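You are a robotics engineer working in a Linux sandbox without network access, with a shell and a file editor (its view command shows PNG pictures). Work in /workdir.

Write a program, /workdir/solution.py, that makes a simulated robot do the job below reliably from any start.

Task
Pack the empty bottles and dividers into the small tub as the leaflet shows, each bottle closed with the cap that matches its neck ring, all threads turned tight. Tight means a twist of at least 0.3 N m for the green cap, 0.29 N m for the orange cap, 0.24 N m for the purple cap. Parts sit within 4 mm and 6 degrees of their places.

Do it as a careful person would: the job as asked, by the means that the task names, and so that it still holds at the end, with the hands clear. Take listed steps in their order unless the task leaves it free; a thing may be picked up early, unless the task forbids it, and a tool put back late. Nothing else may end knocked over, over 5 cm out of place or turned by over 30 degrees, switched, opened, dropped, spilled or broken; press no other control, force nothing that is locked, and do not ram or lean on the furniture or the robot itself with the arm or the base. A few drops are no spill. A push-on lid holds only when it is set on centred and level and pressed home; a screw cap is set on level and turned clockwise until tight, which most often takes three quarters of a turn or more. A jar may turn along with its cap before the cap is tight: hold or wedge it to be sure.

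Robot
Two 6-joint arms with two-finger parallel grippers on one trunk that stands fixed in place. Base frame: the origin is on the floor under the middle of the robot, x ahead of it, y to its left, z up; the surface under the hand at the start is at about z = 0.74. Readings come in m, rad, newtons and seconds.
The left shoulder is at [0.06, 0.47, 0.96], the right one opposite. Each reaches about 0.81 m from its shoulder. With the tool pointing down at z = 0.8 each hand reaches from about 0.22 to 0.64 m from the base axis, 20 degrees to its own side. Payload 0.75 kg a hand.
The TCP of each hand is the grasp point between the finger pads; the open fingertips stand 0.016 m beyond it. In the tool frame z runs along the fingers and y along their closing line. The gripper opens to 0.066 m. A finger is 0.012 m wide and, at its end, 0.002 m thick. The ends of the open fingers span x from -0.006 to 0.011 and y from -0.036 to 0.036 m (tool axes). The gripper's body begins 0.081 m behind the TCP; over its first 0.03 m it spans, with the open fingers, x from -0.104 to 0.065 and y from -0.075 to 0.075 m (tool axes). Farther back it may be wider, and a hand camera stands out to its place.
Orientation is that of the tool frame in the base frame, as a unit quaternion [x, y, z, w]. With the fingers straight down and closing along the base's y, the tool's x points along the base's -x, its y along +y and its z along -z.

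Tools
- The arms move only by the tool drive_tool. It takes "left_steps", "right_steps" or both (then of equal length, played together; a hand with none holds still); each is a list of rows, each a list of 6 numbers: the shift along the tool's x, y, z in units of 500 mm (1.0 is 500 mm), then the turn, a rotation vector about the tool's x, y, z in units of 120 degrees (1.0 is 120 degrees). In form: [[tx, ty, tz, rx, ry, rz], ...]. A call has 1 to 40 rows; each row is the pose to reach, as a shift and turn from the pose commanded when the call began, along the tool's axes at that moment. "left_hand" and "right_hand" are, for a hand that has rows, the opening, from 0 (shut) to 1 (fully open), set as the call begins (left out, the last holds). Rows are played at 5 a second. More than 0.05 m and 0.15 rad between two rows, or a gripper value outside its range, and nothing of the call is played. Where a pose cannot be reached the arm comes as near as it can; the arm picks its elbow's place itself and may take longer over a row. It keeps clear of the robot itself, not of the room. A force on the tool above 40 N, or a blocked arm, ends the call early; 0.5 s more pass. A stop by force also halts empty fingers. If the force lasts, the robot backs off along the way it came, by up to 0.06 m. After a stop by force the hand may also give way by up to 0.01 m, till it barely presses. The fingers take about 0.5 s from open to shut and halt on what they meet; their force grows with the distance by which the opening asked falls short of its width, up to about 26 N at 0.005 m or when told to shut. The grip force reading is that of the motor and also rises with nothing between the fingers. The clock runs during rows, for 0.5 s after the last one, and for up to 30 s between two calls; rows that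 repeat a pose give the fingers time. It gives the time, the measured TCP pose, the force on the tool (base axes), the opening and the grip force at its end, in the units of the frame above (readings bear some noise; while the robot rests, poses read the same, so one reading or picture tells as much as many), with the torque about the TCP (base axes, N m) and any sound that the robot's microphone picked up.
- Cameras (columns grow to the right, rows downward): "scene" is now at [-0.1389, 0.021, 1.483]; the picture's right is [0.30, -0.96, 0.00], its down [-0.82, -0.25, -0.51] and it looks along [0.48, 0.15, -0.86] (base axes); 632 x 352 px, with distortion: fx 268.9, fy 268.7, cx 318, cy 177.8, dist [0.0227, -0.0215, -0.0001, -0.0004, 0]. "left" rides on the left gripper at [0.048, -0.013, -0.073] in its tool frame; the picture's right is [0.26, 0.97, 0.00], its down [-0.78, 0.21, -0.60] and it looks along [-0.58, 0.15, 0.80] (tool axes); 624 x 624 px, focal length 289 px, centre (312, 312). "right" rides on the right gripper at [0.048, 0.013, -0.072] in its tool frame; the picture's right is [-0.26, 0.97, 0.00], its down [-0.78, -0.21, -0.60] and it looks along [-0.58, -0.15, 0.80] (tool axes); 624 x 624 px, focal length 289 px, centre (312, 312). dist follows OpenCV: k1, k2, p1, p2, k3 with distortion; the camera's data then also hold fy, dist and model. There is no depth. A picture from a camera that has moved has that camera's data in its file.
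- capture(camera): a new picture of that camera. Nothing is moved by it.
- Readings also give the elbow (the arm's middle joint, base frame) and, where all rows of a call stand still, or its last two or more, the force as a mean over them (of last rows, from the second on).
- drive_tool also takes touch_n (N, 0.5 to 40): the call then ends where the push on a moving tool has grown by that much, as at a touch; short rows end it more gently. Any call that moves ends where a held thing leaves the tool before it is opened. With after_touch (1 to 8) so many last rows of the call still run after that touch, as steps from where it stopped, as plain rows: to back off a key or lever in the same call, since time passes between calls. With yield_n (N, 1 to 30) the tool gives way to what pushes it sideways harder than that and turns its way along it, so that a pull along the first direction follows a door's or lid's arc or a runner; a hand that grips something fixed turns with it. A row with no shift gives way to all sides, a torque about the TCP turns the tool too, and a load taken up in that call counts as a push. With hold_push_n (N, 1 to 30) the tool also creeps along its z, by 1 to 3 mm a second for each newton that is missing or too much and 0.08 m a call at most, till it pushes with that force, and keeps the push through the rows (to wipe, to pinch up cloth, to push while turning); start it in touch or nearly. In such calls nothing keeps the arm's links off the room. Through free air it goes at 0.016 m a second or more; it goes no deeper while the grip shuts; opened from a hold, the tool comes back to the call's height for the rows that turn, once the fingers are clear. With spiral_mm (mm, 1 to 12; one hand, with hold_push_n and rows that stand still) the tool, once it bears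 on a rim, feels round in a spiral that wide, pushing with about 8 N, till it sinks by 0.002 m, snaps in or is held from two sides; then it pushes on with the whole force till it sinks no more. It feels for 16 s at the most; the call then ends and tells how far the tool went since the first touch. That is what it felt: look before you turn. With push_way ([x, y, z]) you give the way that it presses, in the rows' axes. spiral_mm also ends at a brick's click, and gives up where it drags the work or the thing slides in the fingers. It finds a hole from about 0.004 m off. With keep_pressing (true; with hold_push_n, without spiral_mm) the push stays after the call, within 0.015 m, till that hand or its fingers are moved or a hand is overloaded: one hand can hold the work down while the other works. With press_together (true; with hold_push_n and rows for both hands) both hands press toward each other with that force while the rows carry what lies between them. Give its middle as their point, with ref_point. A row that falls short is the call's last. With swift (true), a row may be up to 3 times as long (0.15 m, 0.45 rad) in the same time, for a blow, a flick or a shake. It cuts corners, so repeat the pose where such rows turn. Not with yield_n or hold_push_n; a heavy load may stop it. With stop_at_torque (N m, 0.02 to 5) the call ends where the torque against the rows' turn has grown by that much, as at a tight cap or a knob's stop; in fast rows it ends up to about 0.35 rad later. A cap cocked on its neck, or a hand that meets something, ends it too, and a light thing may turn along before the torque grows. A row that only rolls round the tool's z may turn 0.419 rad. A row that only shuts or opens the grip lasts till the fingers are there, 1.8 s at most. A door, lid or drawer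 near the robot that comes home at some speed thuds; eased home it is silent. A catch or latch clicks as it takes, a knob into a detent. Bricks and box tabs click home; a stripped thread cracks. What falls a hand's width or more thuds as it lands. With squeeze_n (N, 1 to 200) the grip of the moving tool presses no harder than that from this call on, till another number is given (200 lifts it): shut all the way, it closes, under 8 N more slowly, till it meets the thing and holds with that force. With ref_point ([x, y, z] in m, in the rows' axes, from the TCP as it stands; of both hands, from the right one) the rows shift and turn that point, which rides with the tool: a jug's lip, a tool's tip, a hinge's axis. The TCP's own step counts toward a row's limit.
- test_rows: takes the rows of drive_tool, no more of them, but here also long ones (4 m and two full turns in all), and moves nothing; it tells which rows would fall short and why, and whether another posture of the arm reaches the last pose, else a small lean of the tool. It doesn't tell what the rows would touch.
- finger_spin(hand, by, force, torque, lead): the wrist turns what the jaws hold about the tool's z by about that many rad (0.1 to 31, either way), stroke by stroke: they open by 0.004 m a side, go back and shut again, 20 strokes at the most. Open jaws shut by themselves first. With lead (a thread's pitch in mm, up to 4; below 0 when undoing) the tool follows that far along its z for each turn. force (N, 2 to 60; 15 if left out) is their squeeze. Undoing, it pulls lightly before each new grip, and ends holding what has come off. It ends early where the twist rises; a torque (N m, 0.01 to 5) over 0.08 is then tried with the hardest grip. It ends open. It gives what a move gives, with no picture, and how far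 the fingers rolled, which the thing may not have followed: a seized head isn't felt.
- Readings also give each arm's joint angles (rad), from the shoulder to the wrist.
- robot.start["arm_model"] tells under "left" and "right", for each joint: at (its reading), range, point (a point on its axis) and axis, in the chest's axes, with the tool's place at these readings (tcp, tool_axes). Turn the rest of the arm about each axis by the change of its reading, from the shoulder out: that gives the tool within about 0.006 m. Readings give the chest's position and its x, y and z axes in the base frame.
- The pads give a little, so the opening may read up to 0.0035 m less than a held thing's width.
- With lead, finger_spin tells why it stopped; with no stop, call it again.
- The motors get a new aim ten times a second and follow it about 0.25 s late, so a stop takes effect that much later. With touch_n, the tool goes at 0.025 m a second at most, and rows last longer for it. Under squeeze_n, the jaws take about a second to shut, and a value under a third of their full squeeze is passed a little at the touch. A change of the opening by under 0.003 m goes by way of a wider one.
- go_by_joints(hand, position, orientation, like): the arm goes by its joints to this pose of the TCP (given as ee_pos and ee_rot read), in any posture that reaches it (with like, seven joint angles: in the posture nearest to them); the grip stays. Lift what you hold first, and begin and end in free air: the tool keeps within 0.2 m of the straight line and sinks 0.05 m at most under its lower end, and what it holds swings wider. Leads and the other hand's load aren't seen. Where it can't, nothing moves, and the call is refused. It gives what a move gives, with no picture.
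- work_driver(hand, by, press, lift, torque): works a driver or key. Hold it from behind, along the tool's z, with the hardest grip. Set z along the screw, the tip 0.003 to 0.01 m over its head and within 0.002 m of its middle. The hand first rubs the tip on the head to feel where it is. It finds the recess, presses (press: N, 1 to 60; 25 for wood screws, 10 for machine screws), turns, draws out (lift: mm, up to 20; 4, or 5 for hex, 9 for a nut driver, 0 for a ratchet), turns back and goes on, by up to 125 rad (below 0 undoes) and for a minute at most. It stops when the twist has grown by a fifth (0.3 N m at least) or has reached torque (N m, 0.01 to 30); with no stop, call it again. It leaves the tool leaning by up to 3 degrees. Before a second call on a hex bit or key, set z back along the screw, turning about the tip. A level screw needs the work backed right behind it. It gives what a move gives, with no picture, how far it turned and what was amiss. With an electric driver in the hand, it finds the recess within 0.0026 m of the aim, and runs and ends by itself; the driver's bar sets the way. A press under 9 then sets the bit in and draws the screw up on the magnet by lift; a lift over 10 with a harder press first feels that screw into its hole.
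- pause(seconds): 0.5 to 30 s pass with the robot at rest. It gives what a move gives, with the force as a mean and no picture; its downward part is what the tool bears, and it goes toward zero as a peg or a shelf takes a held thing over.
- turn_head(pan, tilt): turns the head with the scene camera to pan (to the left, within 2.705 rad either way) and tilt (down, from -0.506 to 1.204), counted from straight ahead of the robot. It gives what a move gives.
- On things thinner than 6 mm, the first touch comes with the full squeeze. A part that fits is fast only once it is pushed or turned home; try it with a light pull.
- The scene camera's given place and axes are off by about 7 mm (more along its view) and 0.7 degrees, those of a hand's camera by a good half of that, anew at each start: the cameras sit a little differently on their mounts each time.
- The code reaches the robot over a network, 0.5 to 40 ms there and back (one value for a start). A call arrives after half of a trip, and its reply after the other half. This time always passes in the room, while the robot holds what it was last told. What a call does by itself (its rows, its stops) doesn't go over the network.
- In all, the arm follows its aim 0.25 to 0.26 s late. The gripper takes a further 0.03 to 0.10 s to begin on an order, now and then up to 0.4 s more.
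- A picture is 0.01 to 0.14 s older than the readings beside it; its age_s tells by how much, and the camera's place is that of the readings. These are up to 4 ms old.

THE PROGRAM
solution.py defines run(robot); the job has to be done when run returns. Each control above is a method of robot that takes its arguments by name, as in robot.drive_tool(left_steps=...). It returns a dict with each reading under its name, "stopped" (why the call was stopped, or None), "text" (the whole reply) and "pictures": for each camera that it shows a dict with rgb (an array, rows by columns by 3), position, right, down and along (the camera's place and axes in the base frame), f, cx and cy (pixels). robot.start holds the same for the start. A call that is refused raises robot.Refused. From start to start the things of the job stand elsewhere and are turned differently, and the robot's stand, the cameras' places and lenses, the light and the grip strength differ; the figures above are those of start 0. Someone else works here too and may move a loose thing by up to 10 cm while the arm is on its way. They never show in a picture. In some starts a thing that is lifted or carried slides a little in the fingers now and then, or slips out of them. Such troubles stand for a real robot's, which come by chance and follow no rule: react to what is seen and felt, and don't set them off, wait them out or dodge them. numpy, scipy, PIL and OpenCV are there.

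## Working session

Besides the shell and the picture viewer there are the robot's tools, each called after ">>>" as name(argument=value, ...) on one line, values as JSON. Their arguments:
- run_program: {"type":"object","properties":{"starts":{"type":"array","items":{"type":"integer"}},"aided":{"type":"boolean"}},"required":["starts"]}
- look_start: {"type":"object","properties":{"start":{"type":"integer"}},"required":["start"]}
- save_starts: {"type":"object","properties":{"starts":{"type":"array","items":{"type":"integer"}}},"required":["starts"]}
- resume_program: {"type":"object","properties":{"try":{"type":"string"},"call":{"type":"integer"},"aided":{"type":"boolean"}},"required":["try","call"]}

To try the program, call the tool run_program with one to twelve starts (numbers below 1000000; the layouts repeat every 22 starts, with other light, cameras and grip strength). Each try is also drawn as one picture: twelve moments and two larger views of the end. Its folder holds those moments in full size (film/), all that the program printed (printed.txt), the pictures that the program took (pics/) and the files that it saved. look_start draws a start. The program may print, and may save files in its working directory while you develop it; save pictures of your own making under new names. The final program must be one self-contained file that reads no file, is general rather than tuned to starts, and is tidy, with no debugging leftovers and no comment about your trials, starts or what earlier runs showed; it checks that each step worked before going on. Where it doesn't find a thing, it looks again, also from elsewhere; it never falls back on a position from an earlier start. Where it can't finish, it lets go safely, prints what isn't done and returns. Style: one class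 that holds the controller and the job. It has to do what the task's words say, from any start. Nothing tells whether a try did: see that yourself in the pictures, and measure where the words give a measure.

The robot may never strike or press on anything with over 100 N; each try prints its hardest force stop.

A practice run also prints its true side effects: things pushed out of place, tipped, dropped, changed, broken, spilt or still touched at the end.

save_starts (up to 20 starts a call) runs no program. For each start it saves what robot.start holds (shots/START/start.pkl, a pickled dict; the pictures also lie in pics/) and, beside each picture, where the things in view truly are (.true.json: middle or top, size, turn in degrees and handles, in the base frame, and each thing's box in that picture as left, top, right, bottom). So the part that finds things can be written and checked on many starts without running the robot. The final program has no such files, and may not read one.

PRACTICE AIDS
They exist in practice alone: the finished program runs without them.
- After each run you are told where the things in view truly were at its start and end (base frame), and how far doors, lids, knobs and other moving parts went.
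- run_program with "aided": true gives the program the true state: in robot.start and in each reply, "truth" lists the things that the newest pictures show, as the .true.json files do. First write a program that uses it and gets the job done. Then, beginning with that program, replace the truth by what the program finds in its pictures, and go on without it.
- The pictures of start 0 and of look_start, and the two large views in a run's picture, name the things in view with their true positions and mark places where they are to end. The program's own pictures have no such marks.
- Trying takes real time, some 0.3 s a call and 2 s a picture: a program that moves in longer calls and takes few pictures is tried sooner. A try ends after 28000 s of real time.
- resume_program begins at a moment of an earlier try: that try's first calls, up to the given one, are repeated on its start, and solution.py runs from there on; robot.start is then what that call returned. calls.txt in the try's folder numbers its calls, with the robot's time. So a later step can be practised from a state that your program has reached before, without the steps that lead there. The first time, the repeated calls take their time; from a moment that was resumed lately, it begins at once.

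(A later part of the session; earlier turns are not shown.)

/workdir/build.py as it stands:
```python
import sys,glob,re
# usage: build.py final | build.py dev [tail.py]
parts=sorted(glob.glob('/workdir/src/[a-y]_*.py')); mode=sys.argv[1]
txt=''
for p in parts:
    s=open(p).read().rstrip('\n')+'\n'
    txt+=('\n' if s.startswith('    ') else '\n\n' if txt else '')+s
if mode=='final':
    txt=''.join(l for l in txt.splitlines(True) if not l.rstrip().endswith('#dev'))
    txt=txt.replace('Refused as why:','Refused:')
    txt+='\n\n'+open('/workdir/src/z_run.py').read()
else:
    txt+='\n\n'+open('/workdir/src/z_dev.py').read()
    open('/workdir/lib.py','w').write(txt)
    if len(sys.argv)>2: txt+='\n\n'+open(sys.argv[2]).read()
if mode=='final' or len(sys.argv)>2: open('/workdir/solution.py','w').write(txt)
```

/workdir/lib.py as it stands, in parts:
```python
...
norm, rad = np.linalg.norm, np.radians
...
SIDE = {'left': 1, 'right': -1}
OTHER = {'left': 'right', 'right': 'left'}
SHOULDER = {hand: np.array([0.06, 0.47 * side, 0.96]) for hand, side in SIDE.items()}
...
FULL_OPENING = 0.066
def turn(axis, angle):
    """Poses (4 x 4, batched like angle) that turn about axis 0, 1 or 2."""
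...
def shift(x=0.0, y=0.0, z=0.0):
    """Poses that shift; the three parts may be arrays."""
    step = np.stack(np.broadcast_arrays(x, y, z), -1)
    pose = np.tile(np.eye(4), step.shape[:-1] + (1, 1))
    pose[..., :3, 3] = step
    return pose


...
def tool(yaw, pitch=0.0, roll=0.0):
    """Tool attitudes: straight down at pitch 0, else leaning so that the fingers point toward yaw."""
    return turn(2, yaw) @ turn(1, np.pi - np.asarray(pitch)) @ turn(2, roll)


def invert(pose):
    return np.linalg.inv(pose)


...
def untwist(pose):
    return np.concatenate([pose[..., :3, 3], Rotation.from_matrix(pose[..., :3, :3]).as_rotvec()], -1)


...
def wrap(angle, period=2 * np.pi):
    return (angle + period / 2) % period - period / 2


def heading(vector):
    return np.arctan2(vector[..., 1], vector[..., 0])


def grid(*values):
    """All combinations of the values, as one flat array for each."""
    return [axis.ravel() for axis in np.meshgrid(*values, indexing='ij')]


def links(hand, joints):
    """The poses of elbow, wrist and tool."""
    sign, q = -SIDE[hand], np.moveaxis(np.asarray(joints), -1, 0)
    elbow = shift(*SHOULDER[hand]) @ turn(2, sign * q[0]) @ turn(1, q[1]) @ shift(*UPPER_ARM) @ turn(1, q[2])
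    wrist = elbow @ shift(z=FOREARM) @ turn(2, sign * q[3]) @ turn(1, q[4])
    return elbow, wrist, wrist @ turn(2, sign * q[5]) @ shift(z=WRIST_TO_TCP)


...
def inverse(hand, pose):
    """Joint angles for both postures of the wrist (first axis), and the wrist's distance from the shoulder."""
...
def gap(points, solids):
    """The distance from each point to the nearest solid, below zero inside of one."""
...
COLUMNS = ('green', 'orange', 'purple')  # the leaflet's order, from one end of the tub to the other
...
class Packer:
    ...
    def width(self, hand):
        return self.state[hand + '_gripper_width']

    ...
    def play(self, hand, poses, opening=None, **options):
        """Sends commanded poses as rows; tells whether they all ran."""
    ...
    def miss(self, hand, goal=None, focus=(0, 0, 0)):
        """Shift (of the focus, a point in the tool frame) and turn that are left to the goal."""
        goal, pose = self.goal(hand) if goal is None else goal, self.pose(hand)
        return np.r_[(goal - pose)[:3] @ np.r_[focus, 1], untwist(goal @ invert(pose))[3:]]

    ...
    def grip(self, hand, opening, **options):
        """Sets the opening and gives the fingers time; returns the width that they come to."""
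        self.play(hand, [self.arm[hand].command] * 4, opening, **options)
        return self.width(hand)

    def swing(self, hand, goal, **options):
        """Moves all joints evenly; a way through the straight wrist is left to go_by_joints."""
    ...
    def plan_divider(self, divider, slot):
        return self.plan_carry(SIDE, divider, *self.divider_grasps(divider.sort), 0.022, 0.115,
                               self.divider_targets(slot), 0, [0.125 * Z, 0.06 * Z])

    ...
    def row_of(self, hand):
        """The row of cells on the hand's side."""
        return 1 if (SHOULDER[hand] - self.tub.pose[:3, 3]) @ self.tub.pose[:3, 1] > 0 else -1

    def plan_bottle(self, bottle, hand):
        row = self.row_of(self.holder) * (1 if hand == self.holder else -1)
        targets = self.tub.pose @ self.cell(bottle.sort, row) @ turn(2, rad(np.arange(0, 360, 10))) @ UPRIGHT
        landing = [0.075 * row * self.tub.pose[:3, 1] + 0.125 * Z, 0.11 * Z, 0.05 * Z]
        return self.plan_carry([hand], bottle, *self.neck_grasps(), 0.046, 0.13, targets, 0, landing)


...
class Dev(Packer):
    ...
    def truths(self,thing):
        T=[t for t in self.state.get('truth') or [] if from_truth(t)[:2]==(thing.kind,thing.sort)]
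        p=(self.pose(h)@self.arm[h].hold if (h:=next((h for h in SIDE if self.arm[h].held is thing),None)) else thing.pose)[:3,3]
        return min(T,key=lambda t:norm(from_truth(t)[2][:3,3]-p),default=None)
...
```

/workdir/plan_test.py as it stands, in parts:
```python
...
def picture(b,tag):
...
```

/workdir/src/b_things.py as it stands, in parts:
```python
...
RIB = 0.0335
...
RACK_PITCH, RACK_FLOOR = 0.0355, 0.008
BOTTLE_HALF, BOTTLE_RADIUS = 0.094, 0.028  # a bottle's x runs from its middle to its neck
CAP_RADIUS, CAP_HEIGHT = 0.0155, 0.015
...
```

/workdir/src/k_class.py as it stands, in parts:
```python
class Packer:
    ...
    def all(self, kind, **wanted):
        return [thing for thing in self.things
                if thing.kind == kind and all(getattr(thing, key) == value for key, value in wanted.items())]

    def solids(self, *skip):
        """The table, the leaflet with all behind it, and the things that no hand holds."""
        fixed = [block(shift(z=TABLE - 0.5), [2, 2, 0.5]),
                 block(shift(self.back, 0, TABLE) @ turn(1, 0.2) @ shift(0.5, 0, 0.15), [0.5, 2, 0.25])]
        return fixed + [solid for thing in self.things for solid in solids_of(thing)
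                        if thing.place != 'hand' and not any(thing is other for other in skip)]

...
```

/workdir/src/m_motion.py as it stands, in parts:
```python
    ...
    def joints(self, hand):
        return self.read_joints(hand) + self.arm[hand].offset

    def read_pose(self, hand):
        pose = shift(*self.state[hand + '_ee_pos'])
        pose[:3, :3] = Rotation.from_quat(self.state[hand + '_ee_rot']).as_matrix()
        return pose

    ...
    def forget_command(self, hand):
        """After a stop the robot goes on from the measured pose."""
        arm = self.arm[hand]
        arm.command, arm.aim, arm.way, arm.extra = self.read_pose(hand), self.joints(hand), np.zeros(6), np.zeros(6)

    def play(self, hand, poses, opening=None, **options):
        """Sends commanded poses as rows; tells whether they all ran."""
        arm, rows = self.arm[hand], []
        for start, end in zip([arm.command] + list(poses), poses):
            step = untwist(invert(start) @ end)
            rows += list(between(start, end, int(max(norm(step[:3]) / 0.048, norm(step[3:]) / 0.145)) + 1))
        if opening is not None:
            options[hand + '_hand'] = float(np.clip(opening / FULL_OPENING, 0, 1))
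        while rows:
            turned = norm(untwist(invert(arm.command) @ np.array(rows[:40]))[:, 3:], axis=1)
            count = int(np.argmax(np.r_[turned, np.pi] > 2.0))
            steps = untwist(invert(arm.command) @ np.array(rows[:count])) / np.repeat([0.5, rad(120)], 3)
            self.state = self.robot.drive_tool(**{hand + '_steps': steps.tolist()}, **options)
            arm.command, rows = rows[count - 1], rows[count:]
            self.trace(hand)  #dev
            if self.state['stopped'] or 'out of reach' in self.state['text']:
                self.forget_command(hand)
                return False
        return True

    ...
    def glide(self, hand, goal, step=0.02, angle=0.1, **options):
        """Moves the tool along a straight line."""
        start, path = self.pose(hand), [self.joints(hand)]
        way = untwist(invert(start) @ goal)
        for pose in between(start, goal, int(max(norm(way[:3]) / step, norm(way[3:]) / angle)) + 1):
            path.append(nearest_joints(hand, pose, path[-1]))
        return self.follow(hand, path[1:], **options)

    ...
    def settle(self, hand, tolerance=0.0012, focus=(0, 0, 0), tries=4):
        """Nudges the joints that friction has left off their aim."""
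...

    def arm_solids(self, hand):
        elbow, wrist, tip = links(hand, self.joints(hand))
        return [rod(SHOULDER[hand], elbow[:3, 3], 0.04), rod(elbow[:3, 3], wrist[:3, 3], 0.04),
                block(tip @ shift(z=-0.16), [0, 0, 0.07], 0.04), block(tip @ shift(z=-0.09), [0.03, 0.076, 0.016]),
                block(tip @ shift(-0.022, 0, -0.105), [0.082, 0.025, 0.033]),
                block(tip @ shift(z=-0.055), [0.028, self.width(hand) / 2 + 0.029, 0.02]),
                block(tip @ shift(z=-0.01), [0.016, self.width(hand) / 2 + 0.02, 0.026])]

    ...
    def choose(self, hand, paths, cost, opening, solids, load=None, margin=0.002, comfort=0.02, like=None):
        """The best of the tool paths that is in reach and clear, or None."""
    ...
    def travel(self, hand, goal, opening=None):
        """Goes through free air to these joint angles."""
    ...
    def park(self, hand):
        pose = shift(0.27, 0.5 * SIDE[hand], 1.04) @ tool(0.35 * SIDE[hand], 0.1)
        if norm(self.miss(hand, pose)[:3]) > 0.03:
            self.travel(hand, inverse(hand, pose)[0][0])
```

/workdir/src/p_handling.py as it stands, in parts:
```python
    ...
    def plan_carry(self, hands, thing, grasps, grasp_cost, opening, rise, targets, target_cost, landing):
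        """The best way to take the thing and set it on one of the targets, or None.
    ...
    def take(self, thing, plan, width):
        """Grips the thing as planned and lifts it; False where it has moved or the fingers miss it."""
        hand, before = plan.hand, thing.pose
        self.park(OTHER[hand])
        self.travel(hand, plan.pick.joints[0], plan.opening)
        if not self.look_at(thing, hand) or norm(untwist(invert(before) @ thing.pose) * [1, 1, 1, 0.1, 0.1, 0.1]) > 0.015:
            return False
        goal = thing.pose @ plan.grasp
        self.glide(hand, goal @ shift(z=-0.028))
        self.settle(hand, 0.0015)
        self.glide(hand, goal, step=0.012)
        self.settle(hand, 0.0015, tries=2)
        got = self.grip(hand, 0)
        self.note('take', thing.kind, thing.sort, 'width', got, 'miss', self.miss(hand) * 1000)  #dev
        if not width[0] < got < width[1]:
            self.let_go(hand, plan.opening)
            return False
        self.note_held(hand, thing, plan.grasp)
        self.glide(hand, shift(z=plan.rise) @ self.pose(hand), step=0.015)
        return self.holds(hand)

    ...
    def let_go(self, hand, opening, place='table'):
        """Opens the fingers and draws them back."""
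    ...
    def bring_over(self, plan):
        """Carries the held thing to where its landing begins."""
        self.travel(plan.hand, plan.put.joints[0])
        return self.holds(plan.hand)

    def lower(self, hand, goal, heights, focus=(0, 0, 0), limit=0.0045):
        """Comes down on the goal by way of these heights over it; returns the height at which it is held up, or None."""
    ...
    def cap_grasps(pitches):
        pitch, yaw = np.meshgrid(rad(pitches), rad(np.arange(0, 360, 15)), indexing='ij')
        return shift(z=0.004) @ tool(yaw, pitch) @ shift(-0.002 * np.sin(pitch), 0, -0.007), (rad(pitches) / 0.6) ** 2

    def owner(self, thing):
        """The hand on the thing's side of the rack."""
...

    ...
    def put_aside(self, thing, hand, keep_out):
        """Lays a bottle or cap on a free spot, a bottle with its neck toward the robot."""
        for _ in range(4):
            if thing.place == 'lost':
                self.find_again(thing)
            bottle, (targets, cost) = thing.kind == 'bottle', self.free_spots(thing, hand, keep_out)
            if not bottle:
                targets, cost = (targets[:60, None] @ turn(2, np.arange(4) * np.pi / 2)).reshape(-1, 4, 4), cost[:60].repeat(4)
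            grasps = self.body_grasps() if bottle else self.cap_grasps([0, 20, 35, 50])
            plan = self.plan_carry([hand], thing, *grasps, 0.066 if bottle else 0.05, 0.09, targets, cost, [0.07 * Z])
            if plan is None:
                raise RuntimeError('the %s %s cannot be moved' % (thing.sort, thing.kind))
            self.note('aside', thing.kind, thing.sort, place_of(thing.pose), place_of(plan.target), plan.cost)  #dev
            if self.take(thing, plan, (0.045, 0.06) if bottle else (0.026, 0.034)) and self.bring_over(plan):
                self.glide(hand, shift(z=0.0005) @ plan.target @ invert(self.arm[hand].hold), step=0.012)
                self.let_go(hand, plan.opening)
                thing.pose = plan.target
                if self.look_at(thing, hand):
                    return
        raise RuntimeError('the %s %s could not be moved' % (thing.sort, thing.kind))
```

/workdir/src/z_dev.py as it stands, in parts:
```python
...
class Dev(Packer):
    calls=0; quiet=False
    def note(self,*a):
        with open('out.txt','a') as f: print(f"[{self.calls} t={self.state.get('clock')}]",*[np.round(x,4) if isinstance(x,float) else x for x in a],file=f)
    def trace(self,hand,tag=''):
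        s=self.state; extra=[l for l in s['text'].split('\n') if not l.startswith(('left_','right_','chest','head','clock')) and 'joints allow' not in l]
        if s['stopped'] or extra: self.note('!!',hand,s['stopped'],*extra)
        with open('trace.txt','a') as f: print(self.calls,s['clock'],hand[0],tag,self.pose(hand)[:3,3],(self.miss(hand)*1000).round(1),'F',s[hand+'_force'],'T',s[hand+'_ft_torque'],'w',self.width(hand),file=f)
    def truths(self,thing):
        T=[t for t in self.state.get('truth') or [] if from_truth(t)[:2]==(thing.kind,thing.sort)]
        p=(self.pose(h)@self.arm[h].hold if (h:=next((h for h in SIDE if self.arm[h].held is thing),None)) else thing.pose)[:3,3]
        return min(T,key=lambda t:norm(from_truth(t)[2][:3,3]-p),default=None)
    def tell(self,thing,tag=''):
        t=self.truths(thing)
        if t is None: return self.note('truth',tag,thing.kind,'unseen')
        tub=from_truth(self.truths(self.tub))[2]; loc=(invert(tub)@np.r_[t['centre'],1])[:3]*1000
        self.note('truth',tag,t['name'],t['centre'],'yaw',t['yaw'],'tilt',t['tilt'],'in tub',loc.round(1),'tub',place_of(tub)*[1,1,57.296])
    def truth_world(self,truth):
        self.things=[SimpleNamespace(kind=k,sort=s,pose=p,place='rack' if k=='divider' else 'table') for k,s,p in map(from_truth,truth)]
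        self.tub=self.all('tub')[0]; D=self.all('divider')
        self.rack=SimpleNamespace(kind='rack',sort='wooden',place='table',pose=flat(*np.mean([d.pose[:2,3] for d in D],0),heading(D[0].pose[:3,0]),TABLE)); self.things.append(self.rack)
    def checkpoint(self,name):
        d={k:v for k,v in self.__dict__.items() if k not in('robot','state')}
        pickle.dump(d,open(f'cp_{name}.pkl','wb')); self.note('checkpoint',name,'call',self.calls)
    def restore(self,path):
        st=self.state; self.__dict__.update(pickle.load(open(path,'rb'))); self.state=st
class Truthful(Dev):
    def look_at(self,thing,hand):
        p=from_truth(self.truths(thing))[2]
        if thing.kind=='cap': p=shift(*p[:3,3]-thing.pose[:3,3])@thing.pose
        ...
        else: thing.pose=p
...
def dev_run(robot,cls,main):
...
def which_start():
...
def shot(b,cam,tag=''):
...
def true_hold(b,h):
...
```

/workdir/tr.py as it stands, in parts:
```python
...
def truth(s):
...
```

```bash
cd /workdir && cat > src/n_seeing.py <<'EOF'
    # ---- Looking ----

    def choose_view(self, hand, point, distance, slant, toward=None, others=None):
        """Joint angles from which the hand's camera sees the point, or None.

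        It should look down at this slant from the vertical and, if given, toward this heading.
        """
        lens = self.arm[hand].lens
        yaw, pitch, roll, far = grid(rad(np.arange(0, 360, 15)), rad(np.arange(0, 101, 10)), [0, np.pi], [1, 1.2, 1.45])
        poses = tool(yaw, pitch, roll)
        ray = poses[:, :3, :3] @ lens[:3, :3] @ [0, -0.25, 0.968]
        poses[:, :3, 3] = point - distance * far[:, None] * ray - poses[:, :3, :3] @ lens[:3, 3]
        cost = ((np.arccos(-ray[:, 2]) - slant) / 0.2) ** 2 + 6 * (far - 1)
        if toward is not None:
            cost += (np.sin(slant) * wrap(heading(ray) - toward) / 0.25) ** 2
        others = self.arm_solids(OTHER[hand]) if others is None else others
        sight = point - distance * far[:, None, None] * np.linspace(0.15, 1, 12)[:, None] * ray[:, None]
        cost += (np.maximum(0.04 - gap(sight, others).min(1), 0) / 0.015) ** 2
        view = self.choose(hand, poses[:, None], cost, FULL_OPENING, self.solids() + others, margin=0.025, comfort=0.05)
        return view and view.joints[0]
EOF
python3 - <<'EOF'
p='src/k_class.py'; s=open(p).read()
s=s.replace("""            self.forget_command(hand)
        self.things""","""            self.forget_command(hand)
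            self.arm[hand].lens = invert(self.read_pose(hand)) @ camera_pose(robot.start['pictures'][hand])
        self.things""")
open(p,'w').write(s)
p='src/m_motion.py'; s=open(p).read()
s=s.replace("""    def arm_solids(self, hand):
        elbow, wrist, tip = links(hand, self.joints(hand))""","""    def arm_solids(self, hand, joints=None):
        elbow, wrist, tip = links(hand, self.joints(hand) if joints is None else joints)""")
open(p,'w').write(s)
p='src/p_handling.py'; s=open(p).read()
s=s.replace("        self.park(OTHER[hand])\n        self.travel(hand, plan.pick","        self.travel(hand, plan.pick")
s=s.replace("            if self.take(thing, plan, (0.045","            self.park(OTHER[hand])\n            if self.take(thing, plan, (0.045")
open(p,'w').write(s)
p='src/z_dev.py'; s=open(p).read()
s=s.replace("st=self.state; self.__dict__.update(pickle.load(open(path,'rb'))); self.state=st","""st=self.state; self.__dict__.update(pickle.load(open(path,'rb'))); self.state=st
        P=pickle.load(open('/workdir/shots/0/start.pkl','rb'))
        for h in SIDE:
            T=shift(*P[h+'_ee_pos']); T[:3,:3]=Rotation.from_quat(P[h+'_ee_rot']).as_matrix(); self.arm[h].lens=invert(T)@camera_pose(P['pictures'][h])""")
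s=s.replace("""    calls=0; quiet=False
""","""    calls=0; quiet=False
    def __init__(self,robot):
        if not robot.start.get('pictures') or 'left' not in robot.start['pictures']:
            robot.start['pictures']=pickle.load(open('/workdir/shots/0/start.pkl','rb'))['pictures']
        super().__init__(robot)
""")
open(p,'w').write(s)
EOF
cat > src/c_pictures.py <<'EOF'
# ---- Pictures ----
def camera_pose(picture):
    pose = shift(*picture['position'])
    pose[:3, :3] = Rotation.from_matrix(np.array([picture[key] for key in ('right', 'down', 'along')]).T).as_matrix()
    return pose
EOF
cat > t/x3.py <<'EOF'
def local(b,T): return invert(b.tub.pose)@T
def watch(b,plan,point,toward=None):
    o=OTHER[plan.hand]
    others=b.arm_solids(plan.hand,plan.put.joints[0])+b.arm_solids(plan.hand,plan.put.joints[-2])
    q=b.choose_view(o,point,0.26,rad(50),toward,others); b.note('view',q)
    if q is not None: b.travel(o,q,0.066)
def main(b):
    s=which_start(); b.restore(f'/workdir/runs/016_start{s}/cp_tub.pkl')
    for d,slot in zip(sorted(b.all('divider'),key=lambda d:-d.pose[0,3]),(0,1,-1)):
        plan=b.plan_divider(d,slot); h=plan.hand; L=local(b,plan.target); b.park(OTHER[h])
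        b.take(d,plan,(0.001,0.006)); b.bring_over(plan); watch(b,plan,plan.target[:3,3]+0.04*Z)
        b.look_at(b.tub,h); goal=b.tub.pose@L@invert(b.arm[h].hold); focus=(b.arm[h].hold@[0,0,-0.048,1])[:3]
        b.glide(h,shift(z=0.104)@goal); e=b.settle(h,0.0008,focus,6); b.tell(d); shot(b,h,'divider hover'); shot(b,OTHER[h],'divider hover')
        for z in (0.076,0.055,0.03,0.001):
            r=b.lower(h,goal,[z],focus); b.tell(d)
            if z==0.076: b.settle(h,0.0008,focus,3)
            if z==0.055: shot(b,OTHER[h],'divider in')
        b.let_go(h,0.016,'tub'); b.tell(d); d.pose=b.tub.pose@L; shot(b,h,'divider done')
    b.checkpoint('dividers')
    offs=iter([(0,0),(0,0),(4,0),(0,4),(-6,0),(0,-6)])
    for c in COLUMNS:
        for t in sorted(b.all('bottle',sort=c),key=lambda t:b.owner(t)!=b.holder):
            h=b.owner(t); b.park(OTHER[h]); plan=b.plan_bottle(t,h)
            if plan is None: b.put_aside(t,h,[]); plan=b.plan_bottle(t,h)
            L=local(b,plan.target)
            b.take(t,plan,(0.017,0.027)); b.tell(t); shot(b,h,'bottle lifted'); b.bring_over(plan); watch(b,plan,plan.target[:3,3])
            b.look_at(b.tub,h); off=np.r_[next(offs),0]/1000; goal=shift(*b.tub.pose[:3,:3]@off)@b.tub.pose@L@invert(b.arm[h].hold); focus=(b.arm[h].hold@[-0.094,0,0,1])[:3]
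            b.glide(h,shift(z=0.11)@goal); e=b.settle(h,0.0015,focus,3); b.note('=== bottle',h,off,local(b,plan.target)[:3,3],true_hold(b,h)[1]); b.tell(t); shot(b,h,'bottle hover'); shot(b,OTHER[h],'bottle hover')
            for z in (0.08,0.05,0.001):
                r=b.lower(h,goal,[z],focus); b.tell(t)
            b.let_go(h,0.046,'tub'); b.tell(t); t.pose=b.tub.pose@L
    for h in SIDE: shot(b,h,'bottles done')
    b.checkpoint('bottles')
def run(robot): dev_run(robot,Truthful,main)
EOF
python3 build.py dev t/x3.py
```

```text
(no output)
```

>>> resume_program(try="runs/016_start9", call=43, aided=true)

```text
start 9: the program ran to its end; ended at 542 s after 275 calls; force stops 0; side effects: none; picture: runs/017_start9/film.png
truly, at the start (base frame, m): small tub middle [0.574, 0.025, 0.785], turned 9.0 degrees; long divider middle [0.373, 0.09, 0.796], turned -88.0 degrees; short divider middle [0.301, 0.087, 0.796], turned -88.0 degrees; short divider middle [0.337, 0.088, 0.796], turned -88.0 degrees; small lime bottle middle [0.507, 0.222, 0.767], turned 91.0 degrees; small lime bottle middle [0.521, -0.353, 0.767], turned 90.0 degrees; small peach bottle middle [0.592, -0.265, 0.767], turned -88.0 degrees; small peach bottle middle [0.541, 0.432, 0.767], turned -92.0 degrees; small cherry bottle middle [0.534, 0.326, 0.767], turned 91.0 degrees; small cherry bottle middle [0.557, -0.119, 0.767], turned 97.0 degrees; green cap middle [0.304, -0.26, 0.747], turned -92.0 degrees; green cap middle [0.311, 0.206, 0.747], turned -86.0 degrees; orange cap middle [0.368, 0.363, 0.747], turned -86.0 degrees; orange cap middle [0.295, -0.118, 0.747], turned -95.0 degrees; purple cap middle [0.366, -0.343, 0.747], turned -90.0 degrees;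 purple cap middle [0.314, 0.316, 0.747], turned -84.0 degrees
truly, at the end (base frame, m): small tub middle [0.361, -0.169, 0.785], turned 25.0 degrees; long divider middle [0.36, -0.17, 0.792], turned -155.0 degrees; short divider middle [0.331, -0.183, 0.792], turned -65.0 degrees; short divider middle [0.39, -0.155, 0.792], turned -65.0 degrees; small lime bottle middle [0.285, -0.166, 0.838], turned -26.0 degrees; small lime bottle middle [0.314, -0.229, 0.838], turned 78.0 degrees; small peach bottle middle [0.37, -0.198, 0.838], turned 130.0 degrees; small peach bottle middle [0.35, -0.14, 0.838], turned -80.0 degrees; small cherry bottle middle [0.404, -0.113, 0.838], turned -71.0 degrees; small cherry bottle middle [0.429, -0.172, 0.838], turned 131.0 degrees; green cap middle [0.319, -0.495, 0.747], turned -89.0 degrees; green cap middle [0.311, 0.206, 0.747], turned -86.0 degrees; orange cap middle [0.368, 0.363, 0.747], turned -86.0 degrees; orange cap middle [0.376, -0.496, 0.747], turned -91.0 degrees; purple cap middle [0.366, -0.343, 0.747], turned -90.0 degrees; purple cap middle [0.314, 0.316, 0.747], turned -84.0 degrees
```

```bash
cd /workdir && ls runs | tail -1; cat runs/017*/out.txt | sed 's/truth  //; s/ tub \[ 0.*//' | grep -v shot | cut -c1-150
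```

```text
017_start9
[48 t=96.0] take divider long width 0.0028 miss [-1.4722 -1.3207  1.2339 -4.2572  6.7287 -1.3409]
[51 t=102.5] view [0.666  0.7614 1.2754 1.4107 1.0658 1.2185]
[53 t=108.0] long divider [0.37, -0.166, 0.895] yaw -153.0 tilt 0 in tub [  0.   0. 155.]
[56 t=109.9] lower 0.076 [-0.0645 -1.3294  0.0905  0.4002  2.5389 -3.8521]
[56 t=109.9] long divider [0.37, -0.165, 0.867] yaw -154.0 tilt 1 in tub [  0.   0. 127.]
[60 t=114.6] lower 0.055 [-0.0208 -1.4435 -0.5822 -1.9747  5.7642  0.9899]
[60 t=114.6] long divider [0.37, -0.165, 0.847] yaw -154.0 tilt 1 in tub [  0.4   0.9 107. ]
[62 t=116.4] lower 0.03 [-0.0311 -1.0705 -0.2449 -4.5134  2.5461  0.1429]
[62 t=116.4] long divider [0.37, -0.166, 0.822] yaw -154.0 tilt 1 in tub [-0.4 -0.9 82. ]
[63 t=118.1] lower 0.001 [-0.1134 -1.2422 -0.9888 -1.7387 -1.85   -1.4477]
[63 t=118.1] long divider [0.37, -0.165, 0.794] yaw -154.0 tilt 1 in
[65 t=121.9] long divider [0.369, -0.165, 0.792] yaw -154.0 tilt 0 in tub [-0.5  1.3 52. ]
[72 t=135.8] take divider short width 0.0028 miss [-0.3626 -2.0172 -0.0174 -3.4706 -1.4806  0.7047]
[75 t=141.8] view [ 1.1058  0.487   1.3172 -0.0402  0.815   0.0783]
[82 t=152.7] short divider [0.398, -0.15, 0.895] yaw -64.0 tilt 0 in tub [ 32.2   2.1 155. ]
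[85 t=154.5] lower 0.076 [-1.405  -0.4589  0.3489 -3.4501  1.0228  4.2363]
[85 t=154.5] short divider [0.399, -0.15, 0.868] yaw -64.0 tilt 1 in tub [ 33.5   0.3 128. ]
[89 t=158.9] lower 0.055 [-0.6104 -0.7884 -0.8737 -2.6889  0.9962 -2.9694]
[89 t=158.9] short divider [0.399, -0.149, 0.848] yaw -64.0 tilt 1 in tub [ 34.    1.2 108. ]
[91 t=160.7] lower 0.03 [-1.325  -1.8892 -0.0549 -5.7913 -0.281   0.0572]
[91 t=160.7] short divider [0.399, -0.149, 0.822] yaw -64.0 tilt 1 in tub [32.6  0.8 82. ]
[92 t=162.4] lower 0.001 [-0.9361 -1.8176 -0.7384 -6.9801  2.2874  0.8072]
[92 t=162.4] short divider [0.399, -0.148, 0.794] yaw -64.0 tilt 1 in tub [32.6  0.8 54. ]
[94 t=165.7] short divider [0.399, -0.148, 0.792] yaw -64.0 tilt 0 in tub [32.6  0.8 52. ]
[100 t=177.9] take divider short width 0.0028 miss [-0.7957 -1.7975 -0.6642 -4.1315 -2.3277  0.9471]
[103 t=184.0] view [ 1.2433  0.5007  1.2943 -0.1317  0.8357  0.259 ]
[111 t=196.4] short divider [0.338, -0.177, 0.894] yaw -64.0 tilt 0 in tub [-34.9   1.4 154. ]
[114 t=198.2] lower 0.076 [-1.2188 -1.0189 -0.4186 -1.1982 -1.8836 -0.6005]
[114 t=198.2] short divider [0.339, -0.176, 0.868] yaw -64.0 tilt 1 in tub [-33.5  -0.3 128. ]
[118 t=202.6] lower 0.055 [-1.524  -1.4823 -0.4113 -3.6517  1.5438  2.1345]
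[118 t=202.6] short divider [0.339, -0.176, 0.847] yaw -64.0 tilt 0 in tub [-33.5  -0.3 107. ]
[120 t=204.4] lower 0.03 [-1.4475 -1.7884  0.0901 -4.3632  1.2796  2.3123]
[120 t=204.4] short divider [0.339, -0.175, 0.822] yaw -64.0 tilt 1 in tub [-33.1   0.6  82. ]
[121 t=206.1] lower 0.001 [-1.0611 -1.9399 -0.5893 -5.5122  1.2795  0.8901]
[121 t=206.1] short divider [0.339, -0.175, 0.794] yaw -64.0 tilt 1 in tub [-33.1   0.6  54. ]
[123 t=209.4] short divider [0.339, -0.175, 0.792] yaw -64.0 tilt 0 in tub [-33.1   0.6  52. ]
[124 t=209.4] checkpoint dividers call 124
[125 t=212.4] aside bottle green [0.507  0.222  0.0175] [0.455  0.23   3.1416] 2.7206
[130 t=221.1] take bottle green width 0.0504 miss [-0.6307  0.7042 -0.0525  5.8218  4.8346  0.5673]
[145 t=247.3] take bottle green width 0.0225 miss [-0.2421 -0.3463  0.5972 -0.249  -3.7473 -0.7767]
[146 t=250.1] small lime bottle [0.455, 0.23, 0.898] yaw -89.0 tilt 91 in tub [248.7 313.7 158. ]
[149 t=255.9] view [-0.0225  0.2667  2.1607  1.1321  1.4849  0.6829]
[152 t=262.1] === bottle left [0. 0. 0.] [-0.0665  0.0313  0.098 ] [ 2.3291  0.3812 -0.3463]
[152 t=262.1] small lime bottle [0.297, -0.16, 0.948] yaw -29.0 tilt 1 in tub [-64.3  32.5 208. ]
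[155 t=264.0] lower 0.08 [-1.3154 -0.0467  0.2068 -1.1674  3.1541  4.686 ]
[155 t=264.0] small lime bottle [0.298, -0.159, 0.918] yaw -29.0 tilt 2 in tub [-62.9  32.9 178. ]
[156 t=265.7] lower 0.05 [-0.0782 -0.624   1.2988 -3.2648  3.9477  2.1214]
[156 t=265.7] small lime bottle [0.297, -0.159, 0.887] yaw -29.0 tilt 2 in tub [-63.8  33.4 147. ]
[157 t=267.9] lower 0.001 [-0.1226  0.355  -0.196   1.9894 -0.8712  1.1642]
[157 t=267.9] small lime bottle [0.297, -0.159, 0.839] yaw -29.0 tilt 1 in tub [-63.8  33.4  99. ]
[159 t=271.2] small lime bottle [0.298, -0.158, 0.838] yaw -29.0 tilt 0 in tub [-62.5  33.8  98. ]
[162 t=275.6] aside bottle green [ 0.521 -0.353  0.   ] [ 0.415  -0.395  -2.4435] 6.3961
[169 t=286.7] take bottle green width 0.0504 miss [ 0.8576 -0.4565  2.4553 -0.5206 -3.6653 -1.9506]
[186 t=314.1] take bottle green width 0.0223 miss [-0.0067  0.8357  0.6249  1.9618 -6.7238  8.9257]
[187 t=316.9] small lime bottle [0.415, -0.393, 0.895] yaw -51.0 tilt 90 in tub [ -60.4 -228.7  155. ]
[190 t=323.8] view [ 1.1844  0.5963  1.1111  0.0785  0.9154 -0.1559]
[192 t=330.9] === bottle right [0. 0. 0.] [-0.0665 -0.0335  0.098 ] [-3.7686  1.7754 -1.0291]
[192 t=330.9] small lime bottle [0.321, -0.219, 0.947] yaw 83.0 tilt 2 in tub [-68.6 -31.1 207. ]
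[195 t=332.8] lower 0.08 [ 0.3999  0.2675 -2.1037  0.3961 -3.6441 -1.8952]
[195 t=332.8] small lime bottle [0.32, -0.218, 0.92] yaw 83.0 tilt 2 in tub [-69.  -29.8 180. ]
[196 t=334.7] lower 0.05 [ -6.0798 -12.9732 -19.5352 -49.7997  10.9007  20.3123]
[196 t=334.7] small lime bottle [0.312, -0.221, 0.911] yaw 82.0 tilt 11 in tub [-61.9 -28.8 147. ]
[197 t=337.5] lower 0.001 [-0.8571 -1.4526 -1.6376 -8.3349  1.3573  0.9318]
[197 t=337.5] small lime bottle [0.319, -0.225, 0.844] yaw 78.0 tilt 4 in tub [-63.1 -33.5 104. ]
[199 t=340.6] small lime bottle [0.316, -0.229, 0.838] yaw 78.0 tilt 0 in tub [-67.5 -35.8  98. ]
[211 t=358.7] take bottle orange width 0.0219 miss [1.5875 1.7488 0.0024 2.979  0.7184 5.4483]
[212 t=361.4] small peach bottle [0.541, 0.428, 0.897] yaw -92.0 tilt 90 in tub [414.1 464.5 157. ]
[215 t=366.6] view [0.1261 0.6168 1.5295 1.0606 1.6901 0.8932]
[217 t=371.5] === bottle left [0.004 0.    0.   ] [0.0087 0.0369 0.098 ] [ 1.1967 -2.913  -1.1898]
[217 t=371.5] small peach bottle [0.353, -0.14, 0.946] yaw -79.0 tilt 1 in tub [  3.7  29.2 206. ]
[220 t=373.4] lower 0.08 [-0.334   0.7287  1.0919 -0.1527  1.0183  0.4091]
[220 t=373.4] small peach bottle [0.352, -0.139, 0.916] yaw -79.0 tilt 0 in tub [  3.2  30.5 176. ]
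[221 t=375.1] lower 0.05 [ 0.4689  0.653   1.4833  1.6492 -1.5426 -3.4662]
[221 t=375.1] small peach bottle [0.352, -0.139, 0.886] yaw -79.0 tilt 1 in tub [  3.2  30.5 146. ]
[222 t=377.3] lower 0.001 [ 0.8186  0.3635 -0.2393  1.5606 -4.4119 -6.7286]
[222 t=377.3] small peach bottle [0.352, -0.139, 0.838] yaw -79.0 tilt 1 in tub [ 3.2 30.5 98. ]
[224 t=380.4] small peach bottle [0.352, -0.14, 0.838] yaw -79.0 tilt 0 in tub [ 2.8 29.6 98. ]
[230 t=394.2] take bottle orange width 0.0228 miss [-2.7652 -0.3148 -0.5539 -4.1398  3.4594 -1.7509]
[231 t=396.9] small peach bottle [0.592, -0.266, 0.897] yaw -89.0 tilt 90 in tub [ 167. -186.  157.]
[233 t=401.1] view [ 1.0747  0.6067  1.0932  0.1448  0.9351 -0.2902]
[238 t=411.1] === bottle right [0.    0.004 0.   ] [ 0.     -0.0335  0.098 ] [-4.8091  1.035  -1.5018]
[238 t=411.1] small peach bottle [0.368, -0.193, 0.945] yaw 130.0 tilt 3 in tub [ -5.1 -25.2 205. ]
[241 t=413.0] lower 0.08 [-1.6267 -0.8779 -0.4515 -2.3153  4.2577  4.2544]
[241 t=413.0] small peach bottle [0.371, -0.194, 0.917] yaw 130.0 tilt 2 in tub [ -2.8 -27.4 177. ]
[242 t=414.7] lower 0.05 [-2.4001 -1.0561 -0.0578 -2.4187  4.7461  2.2078]
[242 t=414.7] small peach bottle [0.371, -0.194, 0.887] yaw 130.0 tilt 2 in tub [ -2.8 -27.4 147. ]
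[243 t=417.0] lower 0.001 [-2.0426 -1.466  -1.5446 -7.8236  8.2718  0.0895]
[243 t=417.0] small peach bottle [0.371, -0.195, 0.84] yaw 130.0 tilt 2 in tub [ -3.3 -28.3 100. ]
[245 t=420.1] small peach bottle [0.371, -0.197, 0.838] yaw 130.0 tilt 0 in tub [ -4.1 -30.1  98. ]
[246 t=423.4] aside bottle purple [0.534  0.326  0.0175] [0.475  0.305  3.1416] 1.6661
[251 t=432.7] take bottle purple width 0.0504 miss [-0.5689 -0.7087  0.1857 -0.7492 -3.4347  3.2322]
[268 t=461.9] take bottle purple width 0.0223 miss [ 1.1561  0.2844  0.1678 -0.8015  1.6987 -0.3199]
[269 t=464.6] small cherry bottle [0.474, 0.304, 0.896] yaw -90.0 tilt 90 in tub [301.  380.4 156. ]
[274 t=474.3] view [0.1007 0.5458 1.6622 1.1963 1.4884 0.9208]
[278 t=481.5] === bottle left [-0.006  0.     0.   ] [0.0665 0.0335 0.098 ] [ 0.1868 -1.4705 -0.4716]
[278 t=481.5] small cherry bottle [0.403, -0.113, 0.947] yaw -70.0 tilt 0 in tub [ 60.4  32.5 207. ]
[281 t=483.4] lower 0.08 [ 0.1972 -0.1368  1.5814 -2.7858 -2.7865 -1.6195]
[281 t=483.4] small cherry bottle [0.402, -0.114, 0.916] yaw -70.0 tilt 0 in tub [ 59.1  32.  176. ]
[282 t=485.1] lower 0.05 [-0.1974 -0.016  -0.7577  0.0946  0.1825 -0.1432]
[282 t=485.1] small cherry bottle [0.403, -0.114, 0.888] yaw -70.0 tilt 0 in tub [ 60.   31.6 148. ]
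[283 t=487.4] lower 0.001 [-0.1249 -0.0401 -0.5642  1.2081 -3.034   0.479 ]
[283 t=487.4] small cherry bottle [0.403, -0.114, 0.839] yaw -70.0 tilt 0 in tub [60.  31.6 99. ]
[285 t=490.5] small cherry bottle [0.404, -0.113, 0.838] yaw -70.0 tilt 0 in tub [61.3 32.1 98. ]
[299 t=510.3] take bottle purple width 0.0228 miss [-0.8771 -0.648   0.275  -3.1163  2.8944 -1.9122]
[300 t=513.0] small cherry bottle [0.513, -0.465, 0.895] yaw -73.0 tilt 90 in tub [  11.3 -333.   155. ]
[305 t=524.0] view [0.6731 0.6848 1.3997 1.5571 0.8254 1.1857]
[309 t=531.9] === bottle right [ 0.    -0.006  0.   ] [ 0.0665 -0.0335  0.098 ] [-5.5217  6.906   1.0313]
[309 t=531.9] small cherry bottle [0.433, -0.168, 0.95] yaw 121.0 tilt 4 in tub [ 64.3 -30.  210. ]
[312 t=533.7] lower 0.08 [ -3.8668  -6.1657 -12.0808 -25.6606   2.4771  16.4752]
[312 t=533.7] small cherry bottle [0.435, -0.167, 0.931] yaw 120.0 tilt 5 in tub [ 66.6 -29.9 191. ]
[313 t=535.9] lower 0.05 [-3.0926 -0.9282 -2.799  -2.0983  8.7063  0.5926]
[313 t=535.9] small cherry bottle [0.434, -0.174, 0.896] yaw 130.0 tilt 4 in tub [ 64.  -35.4 156. ]
[314 t=538.2] lower 0.001 [-2.4485 -1.2244 -1.1446 -4.0124 10.1201 -0.2427]
[314 t=538.2] small cherry bottle [0.434, -0.174, 0.846] yaw 130.0 tilt 4 in tub [ 64.  -35.4 106. ]
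[316 t=542.3] small cherry bottle [0.429, -0.172, 0.838] yaw 131.0 tilt 0 in tub [ 60.4 -31.5  98. ]
[318 t=542.3] checkpoint bottles call 318
[318 t=542.3] cpu 5.8829
```

```bash
cd /workdir
sed -i 's/^CELL = .*/CELL = np.array([0.0652, 0.0326])/; s/^RIB = .*/RIB = 0.0326/; s/^BOTTLE_HALF, BOTTLE_RADIUS = 0.094, 0.028/BOTTLE_HALF, BOTTLE_RADIUS = 0.094, 0.027/' src/b_things.py
cat > src/t_caps.py <<'EOF'
    # ---- Caps ----

    def mouth(self, bottle):
        return (bottle.pose @ [BOTTLE_HALF, 0, 0, 1])[:3]

    def plan_hold(self, bottle):
        """A level grip of the bottle's neck, under the cap's place, from the holding arm's side."""
        inward = heading(-self.row_of(self.holder) * self.tub.pose[:3, 1])
        yaw, pitch, roll = grid(rad(np.arange(-25, 26, 5)), rad([82, 86, 90]), [0])
        poses = shift(*self.mouth(bottle) - 0.021 * Z) @ tool(inward + yaw, pitch, roll) @ shift(z=-0.006)
        paths = np.stack([poses @ shift(z=-0.07), poses @ shift(z=-0.035), poses], 1)
        cost = (yaw / 0.3) ** 2 + ((pitch - np.pi / 2) / 0.1) ** 2
        return self.choose(self.holder, paths, cost, 0.046, self.solids(bottle), margin=0.0, comfort=0.012)

    def roll(self, hand, angle, sink=0.0, step=0.3, **options):
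        """Turns the tool about its own axis (clockwise, seen from above) and follows a thread down."""
        arm, count = self.arm[hand], int(abs(angle) / step) + 1
        part = np.arange(1, count + 1) / count
        done = self.play(hand, arm.command @ turn(2, angle * part) @ shift(z=sink * part), **options)
        arm.aim = self.joints(hand)
        return done
EOF
cat > t/x4.py <<'EOF'
def rep(b,cap,bot,tag):
    h=b.capper; s=b.state; tc=b.truths(cap); tb=b.truths(bot)
    b.note(tag,'q6',round(np.degrees(b.joints(h)[5]),1),'lag',round(np.degrees(untwist(invert(b.read_pose(h))@b.arm[h].command)[5]),2),'Tz',s[h+'_ft_torque'][2],'Fz',s[h+'_force'][2],'z',round(b.pose(h)[2,3],4),'w',b.width(h),'cap',tc['centre'],tc['yaw'],tc['tilt'],'bot',tb['centre'],tb['yaw'],tb['tilt'],'holder Tz',s[b.holder+'_ft_torque'][2])
def main(b):
    s=which_start(); b.restore(f'/workdir/runs/017_start{s}/cp_bottles.pkl'); h,o=b.capper,b.holder
    b.look_at(b.tub,h)
    for t in b.all('bottle'): b.look_at(t,h)
    for c in ('green',):
        bot=min(b.all('bottle',sort=c),key=lambda t:norm(t.pose[:3,3]-SHOULDER[o])); cap=min(b.all('cap',sort=c,place='table'),key=lambda t:norm(t.pose[:3,3]-SHOULDER[h]))
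        G,C=b.cap_grasps([0]); targets=shift(*b.mouth(bot))@turn(2,rad(np.arange(0,360,15)))
        q6=inverse(h,targets@G[0][0])[0][0][:,5]
        plan=b.plan_carry([h],cap,G,C,0.046,0.09,targets,3*abs(q6*-SIDE[h]+2.4),[0.07*Z])
        b.note(plan.put.joints); b.take(cap,plan,(0.026,0.034)); shot(b,h,'cap lifted')
        hold=b.plan_hold(bot); b.note(hold.joints,hold.cost,hold.room)
        b.travel(o,hold.joints[0],0.046); shot(b,o,'before hold'); b.glide(o,hold.path[1]); b.settle(o); b.glide(o,hold.path[2],step=0.012); b.note('hold width',b.grip(o,0),b.miss(o)*1000)
        b.look_at(bot,h); b.tell(bot)
        b.travel(h,plan.put.joints[0]) if 0 else None
        route=b.route(h,plan.put.joints[0],0.03,b.solids()+b.arm_solids(o))
        for q in route: b.swing(h,q)
        shot(b,h,'cap high'); shot(b,o,'cap high')
        goal=shift(*b.mouth(bot)-plan.target[:3,3])@plan.target@invert(b.arm[h].hold)
        b.glide(h,shift(z=0.016)@goal); b.settle(h,0.0008); shot(b,o,'cap low'); shot(b,h,'cap low'); rep(b,cap,bot,'above'); b.checkpoint('above')
        b.glide(h,shift(z=0.0)@goal,step=0.006); rep(b,cap,bot,'0')
        b.glide(h,shift(z=-0.006)@goal,step=0.006); rep(b,cap,bot,'-6'); shot(b,o,'cap on')
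        for k in range(5):
            b.roll(h,rad(55),0.0005,stop_at_torque=0.15); rep(b,cap,bot,'turn')
        b.grip(h,0.042); rep(b,cap,bot,'open'); b.roll(h,-rad(240)); rep(b,cap,bot,'back'); b.grip(h,0); rep(b,cap,bot,'shut'); b.checkpoint('second')
        for k in range(8):
            ok=b.roll(h,rad(30),0.00025,step=0.1,stop_at_torque=0.15); rep(b,cap,bot,'turn')
            if not ok: break
        shot(b,o,'snug'); b.checkpoint('snug')
        for k in range(16):
            ok=b.roll(h,rad(4),0,step=0.04); rep(b,cap,bot,'tighten')
        b.grip(h,0.042); rep(b,cap,bot,'open'); shot(b,o,'tight')
def run(robot): dev_run(robot,Truthful,main)
EOF
python3 build.py dev t/x4.py; tail -2 runs/017_start9/calls.txt
```

```text
317 542.4 s capture
318 542.4 s capture
```

>>> resume_program(try="runs/017_start9", call=318, aided=true)

```text
start 9: the program ran to its end; ended at 630 s after 65 calls; force stops 0; side effects: empty lime1 is still touched; picture: runs/018_start9/film.png
truly, at the start (base frame, m): small tub middle [0.574, 0.025, 0.785], turned 9.0 degrees; long divider middle [0.373, 0.09, 0.796], turned -88.0 degrees; short divider middle [0.301, 0.087, 0.796], turned -88.0 degrees; short divider middle [0.337, 0.088, 0.796], turned -88.0 degrees; small lime bottle middle [0.507, 0.222, 0.767], turned 91.0 degrees; small lime bottle middle [0.521, -0.353, 0.767], turned 90.0 degrees; small peach bottle middle [0.592, -0.265, 0.767], turned -88.0 degrees; small peach bottle middle [0.541, 0.432, 0.767], turned -92.0 degrees; small cherry bottle middle [0.534, 0.326, 0.767], turned 91.0 degrees; small cherry bottle middle [0.557, -0.119, 0.767], turned 97.0 degrees; green cap middle [0.304, -0.26, 0.747], turned -92.0 degrees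; green cap middle [0.311, 0.206, 0.747], turned -86.0 degrees; orange cap middle [0.368, 0.363, 0.747], turned -86.0 degrees; orange cap middle [0.295, -0.118, 0.747], turned -95.0 degrees; purple cap middle [0.366, -0.343, 0.747], turned -90.0 degrees; purple cap middle [0.314, 0.316, 0.747], turned -84.0 degrees
truly, at the end (base frame, m): small tub middle [0.35, -0.168, 0.785], turned 26.0 degrees; long divider middle [0.35, -0.168, 0.792], turned -154.0 degrees; short divider middle [0.32, -0.182, 0.792], turned -65.0 degrees; short divider middle [0.379, -0.154, 0.792], turned -64.0 degrees; small lime bottle middle [0.28, -0.17, 0.84], turned -23.0 degrees; small lime bottle middle [0.304, -0.229, 0.838], turned 78.0 degrees; small peach bottle middle [0.36, -0.198, 0.838], turned 131.0 degrees; small peach bottle middle [0.337, -0.139, 0.838], turned -79.0 degrees; small cherry bottle middle [0.393, -0.111, 0.838], turned -70.0 degrees; small cherry bottle middle [0.42, -0.171, 0.838], turned 123.0 degrees; green cap middle [0.283, -0.177, 0.931], turned -112.0 degrees; orange cap middle [0.376, -0.496, 0.747], turned -91.0 degrees; purple cap middle [0.366, -0.343, 0.747], turned -90.0 degrees; slotted block middle [0.337, 0.088, 0.752], turned -88.0 degrees
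```

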